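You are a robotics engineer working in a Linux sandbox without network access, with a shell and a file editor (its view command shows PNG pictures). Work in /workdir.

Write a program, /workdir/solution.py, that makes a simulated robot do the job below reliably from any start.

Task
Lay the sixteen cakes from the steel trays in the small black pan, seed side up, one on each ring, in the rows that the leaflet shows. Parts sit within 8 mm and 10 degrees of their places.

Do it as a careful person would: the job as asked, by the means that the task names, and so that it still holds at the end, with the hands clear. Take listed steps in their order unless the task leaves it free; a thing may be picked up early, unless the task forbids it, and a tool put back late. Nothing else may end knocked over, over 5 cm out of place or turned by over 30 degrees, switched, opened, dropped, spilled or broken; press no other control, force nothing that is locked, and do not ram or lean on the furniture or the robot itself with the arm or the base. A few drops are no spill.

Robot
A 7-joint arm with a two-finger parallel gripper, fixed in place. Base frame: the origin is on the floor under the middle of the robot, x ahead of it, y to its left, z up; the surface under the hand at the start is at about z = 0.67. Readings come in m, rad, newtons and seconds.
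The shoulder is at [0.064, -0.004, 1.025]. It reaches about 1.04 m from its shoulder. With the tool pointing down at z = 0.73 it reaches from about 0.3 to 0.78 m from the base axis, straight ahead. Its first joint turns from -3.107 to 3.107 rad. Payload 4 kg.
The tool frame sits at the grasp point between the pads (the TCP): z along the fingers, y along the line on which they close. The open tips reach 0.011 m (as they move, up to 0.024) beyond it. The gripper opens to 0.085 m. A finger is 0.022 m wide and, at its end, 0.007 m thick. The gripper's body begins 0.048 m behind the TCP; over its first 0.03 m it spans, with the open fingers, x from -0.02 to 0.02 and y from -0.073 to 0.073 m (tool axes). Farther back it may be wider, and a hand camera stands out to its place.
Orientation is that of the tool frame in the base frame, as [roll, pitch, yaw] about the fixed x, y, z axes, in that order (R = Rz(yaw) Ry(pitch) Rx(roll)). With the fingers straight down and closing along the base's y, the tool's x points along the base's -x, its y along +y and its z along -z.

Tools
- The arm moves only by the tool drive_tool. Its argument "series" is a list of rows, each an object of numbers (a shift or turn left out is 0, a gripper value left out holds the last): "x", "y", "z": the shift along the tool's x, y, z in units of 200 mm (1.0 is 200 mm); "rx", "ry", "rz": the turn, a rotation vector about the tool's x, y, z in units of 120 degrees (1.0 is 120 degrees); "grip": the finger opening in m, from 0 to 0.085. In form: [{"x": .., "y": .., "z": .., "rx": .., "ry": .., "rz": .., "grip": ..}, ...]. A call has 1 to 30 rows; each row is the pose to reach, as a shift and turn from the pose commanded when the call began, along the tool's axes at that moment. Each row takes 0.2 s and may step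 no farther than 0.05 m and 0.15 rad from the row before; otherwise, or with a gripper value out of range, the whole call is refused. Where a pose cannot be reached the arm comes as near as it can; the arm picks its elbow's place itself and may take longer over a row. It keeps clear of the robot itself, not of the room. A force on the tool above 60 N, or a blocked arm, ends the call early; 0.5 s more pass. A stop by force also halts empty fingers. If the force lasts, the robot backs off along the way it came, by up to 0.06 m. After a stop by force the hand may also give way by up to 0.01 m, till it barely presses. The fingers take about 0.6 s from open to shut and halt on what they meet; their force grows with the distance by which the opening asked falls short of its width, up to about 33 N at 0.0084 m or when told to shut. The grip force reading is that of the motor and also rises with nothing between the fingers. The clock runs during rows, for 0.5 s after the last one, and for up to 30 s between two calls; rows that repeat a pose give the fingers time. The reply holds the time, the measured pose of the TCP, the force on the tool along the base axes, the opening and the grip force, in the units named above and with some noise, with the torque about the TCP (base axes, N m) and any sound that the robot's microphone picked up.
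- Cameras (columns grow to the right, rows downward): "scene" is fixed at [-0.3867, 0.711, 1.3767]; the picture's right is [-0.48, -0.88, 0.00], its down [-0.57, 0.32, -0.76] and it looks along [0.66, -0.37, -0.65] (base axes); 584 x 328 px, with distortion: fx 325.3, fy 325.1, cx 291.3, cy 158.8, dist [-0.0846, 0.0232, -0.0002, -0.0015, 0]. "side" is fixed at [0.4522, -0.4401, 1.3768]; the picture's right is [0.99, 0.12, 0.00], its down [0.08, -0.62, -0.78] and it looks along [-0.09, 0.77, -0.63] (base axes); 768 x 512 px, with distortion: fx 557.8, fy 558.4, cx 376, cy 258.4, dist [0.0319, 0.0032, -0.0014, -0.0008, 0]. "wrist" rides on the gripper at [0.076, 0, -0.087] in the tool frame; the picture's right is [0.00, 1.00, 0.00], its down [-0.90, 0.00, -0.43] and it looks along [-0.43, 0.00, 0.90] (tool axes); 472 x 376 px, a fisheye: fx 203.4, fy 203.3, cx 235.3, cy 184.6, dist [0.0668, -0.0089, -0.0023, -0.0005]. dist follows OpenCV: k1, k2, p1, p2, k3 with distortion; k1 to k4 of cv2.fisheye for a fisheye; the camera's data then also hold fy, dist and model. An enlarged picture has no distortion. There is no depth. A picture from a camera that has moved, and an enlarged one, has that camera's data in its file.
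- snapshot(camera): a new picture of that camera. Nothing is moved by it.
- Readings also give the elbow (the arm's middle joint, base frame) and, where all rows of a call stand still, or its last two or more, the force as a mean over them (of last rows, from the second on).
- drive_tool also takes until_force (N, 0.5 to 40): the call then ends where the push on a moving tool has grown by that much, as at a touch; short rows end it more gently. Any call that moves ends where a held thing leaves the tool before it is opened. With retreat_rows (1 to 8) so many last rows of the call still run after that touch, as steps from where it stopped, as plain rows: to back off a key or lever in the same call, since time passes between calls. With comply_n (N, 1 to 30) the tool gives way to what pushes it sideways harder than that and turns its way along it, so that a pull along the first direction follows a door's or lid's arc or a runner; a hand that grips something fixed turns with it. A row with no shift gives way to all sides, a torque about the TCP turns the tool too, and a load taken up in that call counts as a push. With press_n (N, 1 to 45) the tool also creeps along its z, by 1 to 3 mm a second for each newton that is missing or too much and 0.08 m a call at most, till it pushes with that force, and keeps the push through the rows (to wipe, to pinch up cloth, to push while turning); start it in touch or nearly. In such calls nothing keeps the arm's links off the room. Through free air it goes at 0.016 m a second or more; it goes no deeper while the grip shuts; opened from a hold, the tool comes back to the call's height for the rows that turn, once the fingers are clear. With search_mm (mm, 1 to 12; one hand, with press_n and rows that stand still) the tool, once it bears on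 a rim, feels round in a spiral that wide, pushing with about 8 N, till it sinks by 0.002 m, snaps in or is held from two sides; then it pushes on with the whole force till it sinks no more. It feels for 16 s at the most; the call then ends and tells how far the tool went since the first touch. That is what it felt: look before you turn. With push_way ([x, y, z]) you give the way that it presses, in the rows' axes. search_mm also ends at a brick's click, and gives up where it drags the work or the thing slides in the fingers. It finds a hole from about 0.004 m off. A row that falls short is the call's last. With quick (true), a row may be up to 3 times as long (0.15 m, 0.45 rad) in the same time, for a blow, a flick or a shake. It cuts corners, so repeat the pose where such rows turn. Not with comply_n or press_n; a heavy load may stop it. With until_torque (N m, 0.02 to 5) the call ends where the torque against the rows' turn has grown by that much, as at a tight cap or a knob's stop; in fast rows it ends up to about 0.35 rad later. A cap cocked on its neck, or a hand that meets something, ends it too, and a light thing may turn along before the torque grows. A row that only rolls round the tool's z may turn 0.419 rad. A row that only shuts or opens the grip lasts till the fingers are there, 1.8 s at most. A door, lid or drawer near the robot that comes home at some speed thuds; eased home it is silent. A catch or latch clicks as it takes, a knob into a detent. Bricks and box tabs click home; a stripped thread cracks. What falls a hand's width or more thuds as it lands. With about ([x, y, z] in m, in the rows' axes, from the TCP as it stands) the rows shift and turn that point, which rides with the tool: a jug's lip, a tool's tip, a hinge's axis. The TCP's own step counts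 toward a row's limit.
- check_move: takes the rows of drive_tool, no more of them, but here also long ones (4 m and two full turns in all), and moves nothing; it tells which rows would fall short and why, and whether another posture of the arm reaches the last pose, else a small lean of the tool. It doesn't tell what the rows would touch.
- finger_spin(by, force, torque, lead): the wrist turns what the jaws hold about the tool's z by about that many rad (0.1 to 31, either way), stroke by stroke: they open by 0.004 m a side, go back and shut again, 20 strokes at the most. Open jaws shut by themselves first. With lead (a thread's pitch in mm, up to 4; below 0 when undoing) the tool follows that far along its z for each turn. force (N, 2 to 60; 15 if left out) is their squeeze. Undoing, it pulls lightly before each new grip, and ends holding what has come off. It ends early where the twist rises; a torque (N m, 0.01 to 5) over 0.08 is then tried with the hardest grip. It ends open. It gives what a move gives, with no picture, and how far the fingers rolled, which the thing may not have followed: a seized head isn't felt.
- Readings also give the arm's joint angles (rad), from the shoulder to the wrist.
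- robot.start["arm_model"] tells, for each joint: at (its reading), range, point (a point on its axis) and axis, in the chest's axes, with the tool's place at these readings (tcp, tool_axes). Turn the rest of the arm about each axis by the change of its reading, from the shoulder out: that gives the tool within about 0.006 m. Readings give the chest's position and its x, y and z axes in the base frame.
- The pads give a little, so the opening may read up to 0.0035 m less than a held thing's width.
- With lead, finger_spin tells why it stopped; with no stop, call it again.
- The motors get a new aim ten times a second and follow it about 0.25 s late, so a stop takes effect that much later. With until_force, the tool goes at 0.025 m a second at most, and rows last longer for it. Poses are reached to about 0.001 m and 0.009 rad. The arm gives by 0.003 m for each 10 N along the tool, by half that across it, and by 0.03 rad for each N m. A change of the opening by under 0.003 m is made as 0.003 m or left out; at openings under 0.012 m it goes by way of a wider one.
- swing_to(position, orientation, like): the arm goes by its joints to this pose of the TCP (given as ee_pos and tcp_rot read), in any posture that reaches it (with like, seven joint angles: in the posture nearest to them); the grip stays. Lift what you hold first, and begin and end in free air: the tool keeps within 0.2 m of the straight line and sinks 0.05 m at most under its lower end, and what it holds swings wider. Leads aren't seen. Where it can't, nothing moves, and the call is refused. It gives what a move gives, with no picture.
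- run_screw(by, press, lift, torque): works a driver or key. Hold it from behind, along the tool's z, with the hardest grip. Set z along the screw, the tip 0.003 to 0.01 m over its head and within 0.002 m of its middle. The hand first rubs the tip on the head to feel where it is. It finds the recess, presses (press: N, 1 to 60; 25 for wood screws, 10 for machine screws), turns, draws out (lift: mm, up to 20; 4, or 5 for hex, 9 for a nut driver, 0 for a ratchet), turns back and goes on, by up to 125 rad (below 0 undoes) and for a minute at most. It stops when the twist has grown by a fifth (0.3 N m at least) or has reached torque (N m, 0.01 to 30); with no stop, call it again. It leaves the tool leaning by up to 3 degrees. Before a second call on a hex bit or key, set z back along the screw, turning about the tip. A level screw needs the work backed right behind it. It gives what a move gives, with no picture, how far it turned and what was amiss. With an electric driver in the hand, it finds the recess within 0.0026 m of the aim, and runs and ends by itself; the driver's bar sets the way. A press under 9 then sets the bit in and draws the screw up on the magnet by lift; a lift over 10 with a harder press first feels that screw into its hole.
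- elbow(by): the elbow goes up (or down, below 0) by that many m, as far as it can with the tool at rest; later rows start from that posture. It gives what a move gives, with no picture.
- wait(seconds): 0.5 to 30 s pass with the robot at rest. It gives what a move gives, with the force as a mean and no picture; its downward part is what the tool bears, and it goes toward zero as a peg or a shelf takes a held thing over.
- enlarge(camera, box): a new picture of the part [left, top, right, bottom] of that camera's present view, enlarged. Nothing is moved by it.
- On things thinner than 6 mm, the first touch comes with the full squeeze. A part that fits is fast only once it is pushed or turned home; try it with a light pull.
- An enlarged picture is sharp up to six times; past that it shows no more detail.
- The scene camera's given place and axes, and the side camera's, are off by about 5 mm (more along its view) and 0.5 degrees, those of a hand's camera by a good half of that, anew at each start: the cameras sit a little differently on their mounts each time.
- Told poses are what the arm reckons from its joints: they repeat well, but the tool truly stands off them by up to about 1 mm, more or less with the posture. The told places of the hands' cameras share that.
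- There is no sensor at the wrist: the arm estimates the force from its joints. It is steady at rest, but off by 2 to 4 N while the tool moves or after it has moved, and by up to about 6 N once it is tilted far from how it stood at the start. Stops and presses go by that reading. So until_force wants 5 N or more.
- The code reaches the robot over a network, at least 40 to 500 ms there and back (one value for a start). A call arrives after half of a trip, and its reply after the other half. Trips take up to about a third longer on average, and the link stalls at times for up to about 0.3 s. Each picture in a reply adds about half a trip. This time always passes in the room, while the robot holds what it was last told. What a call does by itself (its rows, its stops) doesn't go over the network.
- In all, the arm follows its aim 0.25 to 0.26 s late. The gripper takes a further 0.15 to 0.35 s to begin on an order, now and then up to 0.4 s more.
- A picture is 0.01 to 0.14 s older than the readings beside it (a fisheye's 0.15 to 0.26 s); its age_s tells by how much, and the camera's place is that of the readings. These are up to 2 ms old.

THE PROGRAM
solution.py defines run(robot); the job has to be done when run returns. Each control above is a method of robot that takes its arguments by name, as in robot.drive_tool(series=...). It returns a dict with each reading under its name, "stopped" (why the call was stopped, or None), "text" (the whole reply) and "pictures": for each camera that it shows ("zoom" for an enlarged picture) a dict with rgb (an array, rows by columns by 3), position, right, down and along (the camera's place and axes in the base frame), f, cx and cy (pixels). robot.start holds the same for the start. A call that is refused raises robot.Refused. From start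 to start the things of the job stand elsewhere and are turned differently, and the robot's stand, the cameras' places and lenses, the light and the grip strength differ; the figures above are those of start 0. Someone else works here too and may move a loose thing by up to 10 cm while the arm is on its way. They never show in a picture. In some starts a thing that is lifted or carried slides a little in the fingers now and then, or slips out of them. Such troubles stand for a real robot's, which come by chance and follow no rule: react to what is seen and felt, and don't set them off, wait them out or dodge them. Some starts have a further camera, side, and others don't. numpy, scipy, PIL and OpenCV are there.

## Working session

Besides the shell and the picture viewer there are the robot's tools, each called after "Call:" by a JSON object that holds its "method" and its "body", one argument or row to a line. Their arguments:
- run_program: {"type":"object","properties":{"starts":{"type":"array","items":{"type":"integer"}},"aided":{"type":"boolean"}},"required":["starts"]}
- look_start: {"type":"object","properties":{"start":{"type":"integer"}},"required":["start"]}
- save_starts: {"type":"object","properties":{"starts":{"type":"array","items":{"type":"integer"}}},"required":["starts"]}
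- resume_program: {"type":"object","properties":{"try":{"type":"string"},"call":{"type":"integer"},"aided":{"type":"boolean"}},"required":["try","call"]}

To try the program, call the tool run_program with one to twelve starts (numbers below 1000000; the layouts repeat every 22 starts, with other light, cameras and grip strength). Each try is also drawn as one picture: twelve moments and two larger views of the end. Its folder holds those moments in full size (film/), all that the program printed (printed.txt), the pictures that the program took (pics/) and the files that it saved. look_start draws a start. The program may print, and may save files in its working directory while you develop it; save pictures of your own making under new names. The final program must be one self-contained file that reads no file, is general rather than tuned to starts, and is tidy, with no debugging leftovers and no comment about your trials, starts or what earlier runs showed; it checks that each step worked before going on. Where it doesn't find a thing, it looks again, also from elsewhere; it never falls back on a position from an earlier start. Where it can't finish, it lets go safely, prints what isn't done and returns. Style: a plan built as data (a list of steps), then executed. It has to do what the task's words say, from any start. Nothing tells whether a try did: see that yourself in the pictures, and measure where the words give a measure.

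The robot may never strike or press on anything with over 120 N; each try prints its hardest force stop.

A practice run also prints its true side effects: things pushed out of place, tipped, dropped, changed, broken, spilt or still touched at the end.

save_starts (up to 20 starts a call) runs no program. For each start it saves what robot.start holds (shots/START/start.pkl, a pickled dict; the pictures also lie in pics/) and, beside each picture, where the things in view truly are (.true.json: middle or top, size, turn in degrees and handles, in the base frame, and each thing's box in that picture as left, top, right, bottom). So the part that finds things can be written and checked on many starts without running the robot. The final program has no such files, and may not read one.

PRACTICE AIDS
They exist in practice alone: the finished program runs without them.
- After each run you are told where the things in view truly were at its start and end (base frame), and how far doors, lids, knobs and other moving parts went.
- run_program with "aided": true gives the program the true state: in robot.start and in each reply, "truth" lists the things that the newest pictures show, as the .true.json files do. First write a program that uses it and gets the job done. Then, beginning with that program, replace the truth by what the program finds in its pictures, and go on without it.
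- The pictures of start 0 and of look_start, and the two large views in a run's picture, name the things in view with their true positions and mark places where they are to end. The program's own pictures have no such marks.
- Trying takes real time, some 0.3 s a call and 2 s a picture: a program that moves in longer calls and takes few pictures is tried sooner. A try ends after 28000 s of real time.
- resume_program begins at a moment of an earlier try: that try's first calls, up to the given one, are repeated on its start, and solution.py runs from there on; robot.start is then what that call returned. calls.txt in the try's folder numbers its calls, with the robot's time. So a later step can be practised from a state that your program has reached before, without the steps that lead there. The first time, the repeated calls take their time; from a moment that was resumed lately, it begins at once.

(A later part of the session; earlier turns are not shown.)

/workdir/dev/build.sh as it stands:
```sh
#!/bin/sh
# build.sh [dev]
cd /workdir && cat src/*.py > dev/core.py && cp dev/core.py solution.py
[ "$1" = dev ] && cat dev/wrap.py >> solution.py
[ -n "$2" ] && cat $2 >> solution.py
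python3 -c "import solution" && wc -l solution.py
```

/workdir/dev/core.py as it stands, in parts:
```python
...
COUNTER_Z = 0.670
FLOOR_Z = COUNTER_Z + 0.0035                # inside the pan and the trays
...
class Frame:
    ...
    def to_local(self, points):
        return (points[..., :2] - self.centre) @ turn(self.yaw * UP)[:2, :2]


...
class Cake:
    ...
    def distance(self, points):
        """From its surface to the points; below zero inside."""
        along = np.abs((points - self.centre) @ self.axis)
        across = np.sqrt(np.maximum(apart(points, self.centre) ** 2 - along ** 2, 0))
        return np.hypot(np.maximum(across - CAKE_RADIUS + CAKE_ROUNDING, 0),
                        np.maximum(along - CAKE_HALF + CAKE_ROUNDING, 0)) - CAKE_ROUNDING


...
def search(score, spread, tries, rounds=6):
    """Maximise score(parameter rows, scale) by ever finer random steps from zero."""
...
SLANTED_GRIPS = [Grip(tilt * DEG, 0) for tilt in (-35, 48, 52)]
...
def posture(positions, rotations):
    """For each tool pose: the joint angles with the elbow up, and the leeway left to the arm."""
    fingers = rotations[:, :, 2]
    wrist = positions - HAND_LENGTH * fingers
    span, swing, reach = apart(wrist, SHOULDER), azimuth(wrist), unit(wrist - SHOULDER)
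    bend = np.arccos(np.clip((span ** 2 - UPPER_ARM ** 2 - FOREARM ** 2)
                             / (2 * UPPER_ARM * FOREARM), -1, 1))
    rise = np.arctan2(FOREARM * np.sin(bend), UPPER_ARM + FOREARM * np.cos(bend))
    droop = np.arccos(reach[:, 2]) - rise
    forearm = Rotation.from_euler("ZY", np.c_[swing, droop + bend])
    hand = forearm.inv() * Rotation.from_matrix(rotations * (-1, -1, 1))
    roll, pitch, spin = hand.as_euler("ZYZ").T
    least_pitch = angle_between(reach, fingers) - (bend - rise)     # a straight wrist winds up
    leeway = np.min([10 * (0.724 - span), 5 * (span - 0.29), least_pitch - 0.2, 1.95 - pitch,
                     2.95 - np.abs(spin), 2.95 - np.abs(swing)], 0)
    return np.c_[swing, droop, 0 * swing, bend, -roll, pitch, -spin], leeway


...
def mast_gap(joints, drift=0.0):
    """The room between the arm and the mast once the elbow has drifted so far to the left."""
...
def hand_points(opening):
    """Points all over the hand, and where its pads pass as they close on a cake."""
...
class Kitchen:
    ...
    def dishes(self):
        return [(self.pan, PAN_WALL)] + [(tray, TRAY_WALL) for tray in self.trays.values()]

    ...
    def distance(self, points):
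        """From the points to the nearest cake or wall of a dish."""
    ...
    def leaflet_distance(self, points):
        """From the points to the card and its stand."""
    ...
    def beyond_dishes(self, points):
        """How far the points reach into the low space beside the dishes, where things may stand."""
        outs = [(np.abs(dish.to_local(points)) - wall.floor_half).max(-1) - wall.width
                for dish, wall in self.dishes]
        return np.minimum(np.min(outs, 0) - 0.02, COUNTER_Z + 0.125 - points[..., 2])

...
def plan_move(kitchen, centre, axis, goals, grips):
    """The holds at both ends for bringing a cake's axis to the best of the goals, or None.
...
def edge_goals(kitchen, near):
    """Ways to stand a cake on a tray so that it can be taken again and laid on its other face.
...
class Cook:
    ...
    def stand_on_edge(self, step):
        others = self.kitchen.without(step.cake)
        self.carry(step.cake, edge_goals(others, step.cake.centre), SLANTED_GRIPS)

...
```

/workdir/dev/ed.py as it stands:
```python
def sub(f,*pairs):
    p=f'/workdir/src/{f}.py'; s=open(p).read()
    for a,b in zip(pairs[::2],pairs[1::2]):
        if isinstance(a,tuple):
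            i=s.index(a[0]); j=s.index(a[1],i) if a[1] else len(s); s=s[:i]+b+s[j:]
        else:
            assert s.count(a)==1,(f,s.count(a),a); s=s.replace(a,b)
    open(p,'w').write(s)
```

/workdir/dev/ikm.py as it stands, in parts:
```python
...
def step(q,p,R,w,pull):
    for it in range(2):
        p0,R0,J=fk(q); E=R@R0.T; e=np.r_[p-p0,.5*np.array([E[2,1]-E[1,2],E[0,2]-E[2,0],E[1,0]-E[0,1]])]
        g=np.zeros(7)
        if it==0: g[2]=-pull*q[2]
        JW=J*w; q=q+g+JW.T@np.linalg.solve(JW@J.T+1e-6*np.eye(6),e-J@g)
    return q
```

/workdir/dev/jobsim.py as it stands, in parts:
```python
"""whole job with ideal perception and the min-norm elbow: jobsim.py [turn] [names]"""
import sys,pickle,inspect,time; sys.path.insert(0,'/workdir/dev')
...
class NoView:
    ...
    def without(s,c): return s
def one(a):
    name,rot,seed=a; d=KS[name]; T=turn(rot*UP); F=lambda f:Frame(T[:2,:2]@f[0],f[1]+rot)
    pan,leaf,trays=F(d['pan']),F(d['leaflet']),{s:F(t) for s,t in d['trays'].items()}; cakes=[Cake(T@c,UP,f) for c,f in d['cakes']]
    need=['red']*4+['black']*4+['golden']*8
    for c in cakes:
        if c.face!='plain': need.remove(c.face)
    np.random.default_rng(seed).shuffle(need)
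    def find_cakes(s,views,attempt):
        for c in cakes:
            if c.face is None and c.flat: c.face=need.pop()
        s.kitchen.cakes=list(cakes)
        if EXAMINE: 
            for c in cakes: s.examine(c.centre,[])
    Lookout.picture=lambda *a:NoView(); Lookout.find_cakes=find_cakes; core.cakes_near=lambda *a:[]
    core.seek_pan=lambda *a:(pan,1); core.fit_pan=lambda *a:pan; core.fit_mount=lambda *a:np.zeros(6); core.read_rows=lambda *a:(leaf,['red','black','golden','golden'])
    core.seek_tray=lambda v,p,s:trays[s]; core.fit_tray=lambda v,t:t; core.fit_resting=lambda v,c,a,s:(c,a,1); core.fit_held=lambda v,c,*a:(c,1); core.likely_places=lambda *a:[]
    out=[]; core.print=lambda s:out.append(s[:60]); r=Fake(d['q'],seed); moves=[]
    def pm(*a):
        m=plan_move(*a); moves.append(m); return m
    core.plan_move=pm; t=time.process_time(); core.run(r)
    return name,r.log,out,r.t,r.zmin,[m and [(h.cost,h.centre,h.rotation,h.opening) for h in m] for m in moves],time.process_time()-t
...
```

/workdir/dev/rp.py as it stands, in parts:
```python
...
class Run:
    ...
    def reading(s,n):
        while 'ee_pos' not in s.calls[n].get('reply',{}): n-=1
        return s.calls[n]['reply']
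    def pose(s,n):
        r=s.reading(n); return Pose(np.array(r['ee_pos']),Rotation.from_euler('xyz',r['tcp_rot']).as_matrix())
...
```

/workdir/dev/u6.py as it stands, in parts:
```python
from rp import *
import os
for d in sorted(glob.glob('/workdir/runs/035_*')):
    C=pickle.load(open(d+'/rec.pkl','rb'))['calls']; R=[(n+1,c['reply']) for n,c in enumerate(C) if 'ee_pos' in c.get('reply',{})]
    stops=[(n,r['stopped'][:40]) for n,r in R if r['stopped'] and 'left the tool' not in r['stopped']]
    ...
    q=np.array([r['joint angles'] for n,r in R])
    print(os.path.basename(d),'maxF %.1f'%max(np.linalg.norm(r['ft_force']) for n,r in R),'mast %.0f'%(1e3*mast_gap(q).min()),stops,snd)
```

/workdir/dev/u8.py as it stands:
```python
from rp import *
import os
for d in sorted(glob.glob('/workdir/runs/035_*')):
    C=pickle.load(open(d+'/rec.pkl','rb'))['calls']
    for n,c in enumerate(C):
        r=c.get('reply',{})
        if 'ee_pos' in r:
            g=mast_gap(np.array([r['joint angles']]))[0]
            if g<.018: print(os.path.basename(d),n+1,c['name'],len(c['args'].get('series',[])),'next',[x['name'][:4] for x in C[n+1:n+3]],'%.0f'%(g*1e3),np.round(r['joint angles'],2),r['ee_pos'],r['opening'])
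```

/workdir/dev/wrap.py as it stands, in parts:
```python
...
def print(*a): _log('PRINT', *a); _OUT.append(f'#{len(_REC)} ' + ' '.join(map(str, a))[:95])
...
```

```bash
cd /workdir/dev && python3 - <<'E'
import re
n=0
for l in open('/workdir/runs/035_start13/log.txt'):
    if l.startswith('#'): n=int(l.split()[0][1:])
    elif re.search('make_plan|PRINT|cakes_near|plan_slide|plan_move None',l) and n>119: print(n,l.strip().replace('lay_on_ring','L').replace('stand_on_edge','E').replace('set_down_flat','F').replace("'",'').replace(', None','')[:300])
    elif 'plan_move' in l and n>540: print(n,l.strip()[:170])
E
python3 u8.py
```

```text
164 cakes_near [([451.9, 221.5, 679.6], [-0.0, 0.0, 1.0])] 2.9s
177 cakes_near [([552.4, 292.3, 688.0], [-0.31, 0.27, 0.91])] 3.2s
191 cakes_near [([91.1, 520.5, 690.6], [0.36, -0.42, 0.83])] 3.6s
191 make_plan (16, [(F, golden), (F, golden), (L, golden, 8), (L, red, 2), (L, golden, 10), (L, black, 7), (E, plain), (F, plain), (E, plain), (F, plain), (E, plain), (F, plain), (E, plain), (F, plain), (E, plain), (F, plain), (E, plain), (F, plain)]) 0.5s
422 plan_move None 0.1s
422 PRINT E is put off: there is no room for the fingers
422 plan_move None 0.2s
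422 PRINT F is put off: there is no room for the fingers
457 cakes_near [([451.9, 221.4, 679.6], [-0.0, -0.0, 1.0])] 2.8s
457 make_plan (16, [(L, golden, 12), (L, black, 5), (L, golden, 14), (L, golden, 11), (L, black, 4), (L, golden, 15), (L, red, 3), (E, plain), (F, plain)]) 0.3s
548 plan_move None 0.1s
548 PRINT E is put off: there is no room for the fingers
548 plan_move None 0.2s
548 PRINT F is put off: there is no room for the fingers
582 cakes_near [([452.0, 221.3, 680.2], [0.03, 0.02, 1.0])] 2.5s
582 make_plan (16, [(E, plain), (F, plain)]) 0.2s
582 plan_move None 0.0s
582 PRINT E is put off: there is no room for the fingers
582 plan_move None 0.2s
582 PRINT F is put off: there is no room for the fingers
599 make_plan (16, [(E, plain), (F, plain)]) 0.0s
599 plan_move [('1.4', [452.5, 221.7, 683.0], 'tilt -35', 'rel -54', 0.066), ('2.3', [547.9, 171.0, 700.0], 'tilt 55', 'rel -99', 0.066)] 0.2s
614 plan_move [('0.2', [548.3, 169.2, 700.0], 'tilt -38', 'rel -96', 0.066), ('1.0', [607.0, 117.1, 683.0], 'tilt 52', 'rel -107', 0.066)] 0.5s
646 make_plan (16, [(L, red, 0)]) 0.0s
646 plan_move [('0.0', [607.7, 116.5, 683.0], 'tilt 0', 'rel 3', 0.066), ('0.1', [288.0, 580.2, 683.0], 'tilt 0', 'rel 7', 0.066)] 0.1s
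674 make_plan (16, []) 0.0s
674 PRINT Done: all sixteen cakes lie on their rings, seed side up.
035_start10 363 drive_tool 10 next ['snap', 'driv'] 10 [1.83 1.33 0.43 0.69 0.05 1.63 0.81] [0.1077, 0.5633, 0.7572] 0.0497
035_start10 365 drive_tool 7 next ['driv', 'driv'] 12 [1.82 1.4  0.41 0.68 0.05 1.58 0.78] [0.109, 0.5624, 0.7104] 0.0499
035_start10 366 drive_tool 1 next ['driv', 'snap'] 12 [1.82 1.4  0.41 0.68 0.05 1.58 0.78] [0.109, 0.5624, 0.7105] 0.066
035_start10 367 drive_tool 6 next ['snap', 'driv'] 11 [1.83 1.31 0.41 0.7  0.07 1.63 0.81] [0.109, 0.5621, 0.7687] 0.066
035_start13 381 drive_tool 30 next ['snap', 'driv'] -1 [1.89 1.22 0.3  0.91 0.38 1.23 1.16] [0.1109, 0.6383, 0.7678] 0.0659
035_start13 383 drive_tool 8 next ['driv', 'driv'] 1 [1.88 1.26 0.23 1.01 0.5  1.07 1.11] [0.1114, 0.6358, 0.7091] 0.0659
035_start13 384 drive_tool 1 next ['driv', 'driv'] -1 [1.89 1.26 0.23 1.02 0.5  1.06 1.1 ] [0.111, 0.6355, 0.7094] 0.0503
035_start13 385 drive_tool 12 next ['driv', 'driv'] 1 [1.88 1.26 0.23 1.01 0.5  1.07 1.11] [0.1123, 0.636, 0.7104] 0.05
035_start13 386 drive_tool 6 next ['driv', 'snap'] 2 [1.88 1.18 0.22 1.03 0.5  1.12 1.15] [0.1123, 0.6361, 0.7569] 0.05
035_start16 421 drive_tool 6 next ['snap', 'driv'] 18 [1.79 1.08 0.24 1.25 0.54 1.   1.1 ] [0.1868, 0.5918, 0.768] 0.066
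035_start16 423 drive_tool 8 next ['driv', 'driv'] 17 [1.8  1.18 0.24 1.24 0.57 0.91 1.04] [0.1866, 0.5918, 0.7087] 0.066
035_start16 424 drive_tool 1 next ['driv', 'driv'] 17 [1.8  1.18 0.24 1.24 0.57 0.91 1.04] [0.1865, 0.5917, 0.7088] 0.0491
035_start16 425 drive_tool 12 next ['driv', 'driv'] 17 [1.8  1.18 0.24 1.24 0.57 0.91 1.05] [0.1864, 0.5918, 0.7111] 0.0491
```

```bash
cd /workdir/dev && grep -n "beyond_dishes" ../src/*.py && python3 - <<'E'
from ed import sub
sub('e_plan',
('    def beyond_dishes','    def free_spots'),'''    def beyond_dishes(self, points):
        """How far the points lie outside the rim of the nearest dish."""
        return np.min([(np.abs(dish.to_local(points)) - wall.floor_half).max(-1) - wall.width
                       for dish, wall in self.dishes], 0)

    def crowding(self, positions, rotations, opening):
        """How hemmed in the hand is in each pose; infinite where it would touch something."""
        hand = hand_points(opening)
        points = positions[:, None] + hand @ rotations.transpose(0, 2, 1)
        tips, beyond = hand[:, 2] > -0.02, self.beyond_dishes(points)
        height = points[..., 2] - np.where(beyond > 0, COUNTER_Z, FLOOR_Z)
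        gap = np.minimum(self.leaflet_distance(points) - 0.012,
                         np.where(tips, np.sign(height), height - 0.008))
        low = points[..., 2] < self.ceiling
        gap[low] = np.minimum(gap[low], self.distance(points[low]))
        gap = np.min(gap - 0.003 * ~tips, 1)
        # Other things may stand in the low space beside the dishes.
        straying = np.minimum(beyond - 0.02, 0.125 - height).max(1)
        return np.where(gap < 0.0005, np.inf,
                        6 * np.maximum(1 - gap / 0.011, 0) ** 2 + 60 * np.maximum(straying, 0))

''')
E
./build.sh && python3 u7.py flat-counter edge-counter
python3 - <<'E'
from rp import *
for name,n in (('035_start13',381),('035_start10',363),('035_start16',421)):
    r=Run(name); log=r.log[:r.log.index('\n#%d '%n)]; print(name,*[x[:150] for x in re.findall('plan_move.*',log)[-2:]],sep='\n  ')
    for m in range(n-3,n+1):
        c=r.calls[m]
        if 'ee_pos' not in c['reply']: continue
        p,R=r.pose(m); J=posture(p[None],R[None])[0]; q=np.array([r.reading(m)['joint angles']])
        print('  ',m,c['name'],len(c['args'].get('series',[])),q[0],'nominal q1 %.2f'%J[0,0],'gaps',[round(1e3*mast_gap(J,d)[0]) for d in(0,.05,.06)],round(1e3*mast_gap(q)[0]),c['reply']['ft_force'])
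E
```

```text
../src/e_plan.py:147:    def beyond_dishes(self, points):
../src/e_plan.py:164:                        + 60 * np.maximum(self.beyond_dishes(points).max(1), 0))
1651 solution.py
flat-counter {'direct': 32, 'n/a': 56}
edge-counter {'rim': 45, 'direct': 16, 'NONE': 18, 'n/a': 6, 'other': 3}
035_start13
  plan_move [('0.7', [64.8, 704.1, 683.0], 'tilt 52', 'rel 66', 0.066), ('0.8', [121.6, 647.6, 700.0], 'tilt -38', 'rel -85', 0.066)] 0.1s
  plan_move [('24.4', [125.5, 636.8, 700.0], 'tilt -38', 'rel 93', 0.066), ('0.7', [94.1, 676.6, 683.0], 'tilt 52', 'rel 78', 0.066)] 0.3s
   378 drive_tool 1 [ 1.227  1.417  0.213  0.595 -0.813  1.497 -0.948] nominal q1 1.18 gaps [114, 99, 96] 108 [2.6, 0.1, 1.0]
   379 drive_tool 6 [ 1.239  1.325  0.244  0.628 -0.831  1.555 -0.974] nominal q1 1.18 gaps [114, 99, 96] 106 [-0.3, 2.1, -2.0]
   381 drive_tool 30 [1.888 1.216 0.297 0.908 0.38  1.232 1.164] nominal q1 1.78 gaps [20, -5, -10] -1 [1.2, 1.0, 0.4]
035_start10
  plan_move [('1.3', [644.1, 146.4, 700.0], 'tilt -38', 'rel 85', 0.066), ('1.8', [656.8, 94.6, 683.0], 'tilt 52', 'rel -84', 0.066)] 0.2s
  plan_move [('0.9', [136.3, 630.1, 683.0], 'tilt 52', 'rel 62', 0.066), ('14.4', [118.7, 554.1, 700.0], 'tilt -38', 'rel 56', 0.066)] 0.2s
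   360 elbow 0 [ 1.606  0.967  0.325  1.309 -0.393  0.908  1.306] nominal q1 1.44 gaps [79, 55, 51] 52 [1.7, -0.2, -0.9]
   361 drive_tool 4 [ 1.667  0.988  0.374  1.271 -0.34   0.96   1.237] nominal q1 1.48 gaps [72, 49, 44] 41 [1.3, -2.4, -0.9]
   362 elbow 0 [ 1.587  0.974  0.211  1.265 -0.178  0.935  1.129] nominal q1 1.48 gaps [72, 49, 44] 55 [1.6, -1.2, -1.1]
   363 drive_tool 10 [1.831 1.328 0.426 0.693 0.052 1.628 0.812] nominal q1 1.71 gaps [33, 10, 5] 10 [0.8, -1.4, -1.5]
035_start16
  plan_move [('1.0', [162.4, 669.7, 683.0], 'tilt 52', 'rel 64', 0.066), ('0.7', [197.6, 591.7, 700.0], 'tilt -38', 'rel -77', 0.066)] 0.0s
  plan_move [('17.2', [201.6, 591.6, 700.0], 'tilt -38', 'rel 102', 0.066), ('0.8', [187.0, 696.2, 683.0], 'tilt 52', 'rel 65', 0.066)] 0.1s
   418 elbow 0 [ 1.155  1.281  0.363  0.759 -0.876  1.602 -0.78 ] nominal q1 1.04 gaps [126, 115, 112] 116 [-1.1, 0.1, -0.2]
   419 drive_tool 27 [1.716 1.119 0.326 1.045 0.18  1.164 1.173] nominal q1 1.58 gaps [57, 33, 28] 32 [-0.5, -0.7, -0.4]
   420 elbow 0 [1.648 1.11  0.168 1.04  0.33  1.185 1.087] nominal q1 1.58 gaps [57, 33, 28] 45 [-0.1, -1.3, -1.1]
   421 drive_tool 6 [1.794 1.082 0.239 1.246 0.543 0.997 1.101] nominal q1 1.68 gaps [39, 14, 9] 18 [-0.7, -1.2, 0.5]
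```

```bash
cd /workdir/dev && python3 - <<'E'
s=open('jobsim.py').read()
if 'EXTRA' not in s:
    s=s.replace("    need=['red']","    import os\n    for c in np.random.default_rng(int(name)).permutation([c for c in cakes if c.face!='plain'])[:int(os.environ.get('EXTRA',0))]: c.face='plain'\n    need=['red']")
    open('jobsim.py','w').write(s)
E
cat > js.py <<'E'
import pickle,numpy as np
R=pickle.load(open('/workdir/dev/jobsim.pkl','rb'))
print('done',sum(any(o.startswith('Done') for o in r[2]) for r in R),'put off',sum(sum('put off' in o for o in r[2]) for r in R),'failed',sum(sum('failed' in o for o in r[2]) for r in R),'gaps',sorted(round(1e3*min(l[0] for l in r[1])) for r in R)[:8],'costs',sorted((round(max(h[0] for m in r[5] if m for h in m)) for r in R),reverse=True)[:8],'t %.0f'%np.mean([r[3] for r in R]))
E
EXTRA=2 python3 jobsim.py 0 0 >/dev/null; python3 js.py
python3 - <<'E'
from ed import sub
sub('e_plan','def plan_move(kitchen, centre, axis, goals, grips):','def plan_move(kitchen, centre, axis, goals, grips, most_cost):',
'''    least, move = np.inf, None
    for grip in grips:''','''    least, move = most_cost, None
    for grip in grips:''')
sub('h_job','''    def stand_on_edge(self, step):
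        others = self.kitchen.without(step.cake)
        self.carry(step.cake, edge_goals(others, step.cake.centre), SLANTED_GRIPS)
''','''    def stand_on_edge(self, step):
        """No awkward way is taken while turned cakes, which will soon be laid, fill the trays."""
        others = self.kitchen.without(step.cake)
        more_room_later = any(cake.face is None for cake in others.cakes)
        self.carry(step.cake, edge_goals(others, step.cake.centre), SLANTED_GRIPS,
                   most_cost=AWKWARD_COST if more_room_later else np.inf)
''',
'def carry(self, cake, goals, grips, ring=None):','def carry(self, cake, goals, grips, ring=None, most_cost=np.inf):',
'''        move = plan_move(others, cake.centre, cake.axis, goals, grips)
        if move is None and''','''        move = plan_move(others, cake.centre, cake.axis, goals, grips, most_cost)
        if move is None and''',
'''            move = plan_move(others, cake.centre, cake.axis, goals, grips)
''','''            move = plan_move(others, cake.centre, cake.axis, goals, grips, most_cost)
''')
sub('e_plan','''           for tilt in (0, 20, 35, 48) for side in (1, -1)]
''','''           for tilt in (0, 20, 35, 48) for side in (1, -1)]
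AWKWARD_COST = 13
''')
E
./build.sh; EXTRA=2 python3 jobsim.py 0 0 >/dev/null; python3 js.py;  python3 jobsim.py 0 0 >/dev/null; python3 js.py
```

```text
done 22 put off 0 failed 0 gaps [5, 27, 35, 39, 40, 40, 41, 41] costs [23, 14, 10, 10, 9, 8, 8, 6] t 686
1655 solution.py
done 22 put off 11 failed 0 gaps [29, 40, 40, 41, 41, 42, 42, 43] costs [8, 7, 6, 6, 6, 6, 6, 5] t 699
done 22 put off 0 failed 0 gaps [29, 40, 40, 41, 42, 44, 45, 45] costs [6, 5, 5, 5, 5, 4, 4, 4] t 575
```

```bash
cd /workdir/dev && python3 - <<'E'
from ed import sub
sub('h_job','''        """Do the steps up to the first trouble; tells how many of them worked."""
        done = 0
        for step in plan:
            try:''','''        """Do the steps up to the first trouble; tells how many of them worked."""
        done, put_off = 0, None
        for step in plan:
            if done and step.cake is put_off:       # the next plan may find more room for it
                continue
            try:''',
'''                print(f"{step.action} is put off: {reason}")
''','''                print(f"{step.action} is put off: {reason}")
                put_off = step.cake
''')
E
./build.sh; EXTRA=2 python3 jobsim.py 0 0 >/dev/null; python3 js.py; python3 jobsim.py 0 1 >/dev/null; python3 js.py
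cd /workdir; rm -rf dev/src_036; cp -r src dev/src_036; cp solution.py dev/final_036.py; awk 'length>100' solution.py | wc -l; grep -c "recorder\|mess made" solution.py; python3 -m pyflakes solution.py 2>&1 | head; md5sum solution.py
```

```text
1658 solution.py
done 22 put off 11 failed 0 gaps [29, 40, 40, 41, 41, 42, 42, 43] costs [8, 7, 6, 6, 6, 6, 5, 5] t 690
done 22 put off 0 failed 0 gaps [29, 40, 40, 41, 41, 42, 42, 43] costs [6, 5, 5, 5, 5, 4, 4, 4] t 575
0
0
python3.13: No module named pyflakes
50a2b55587152c472cf018cf8c65c21e  solution.py
```

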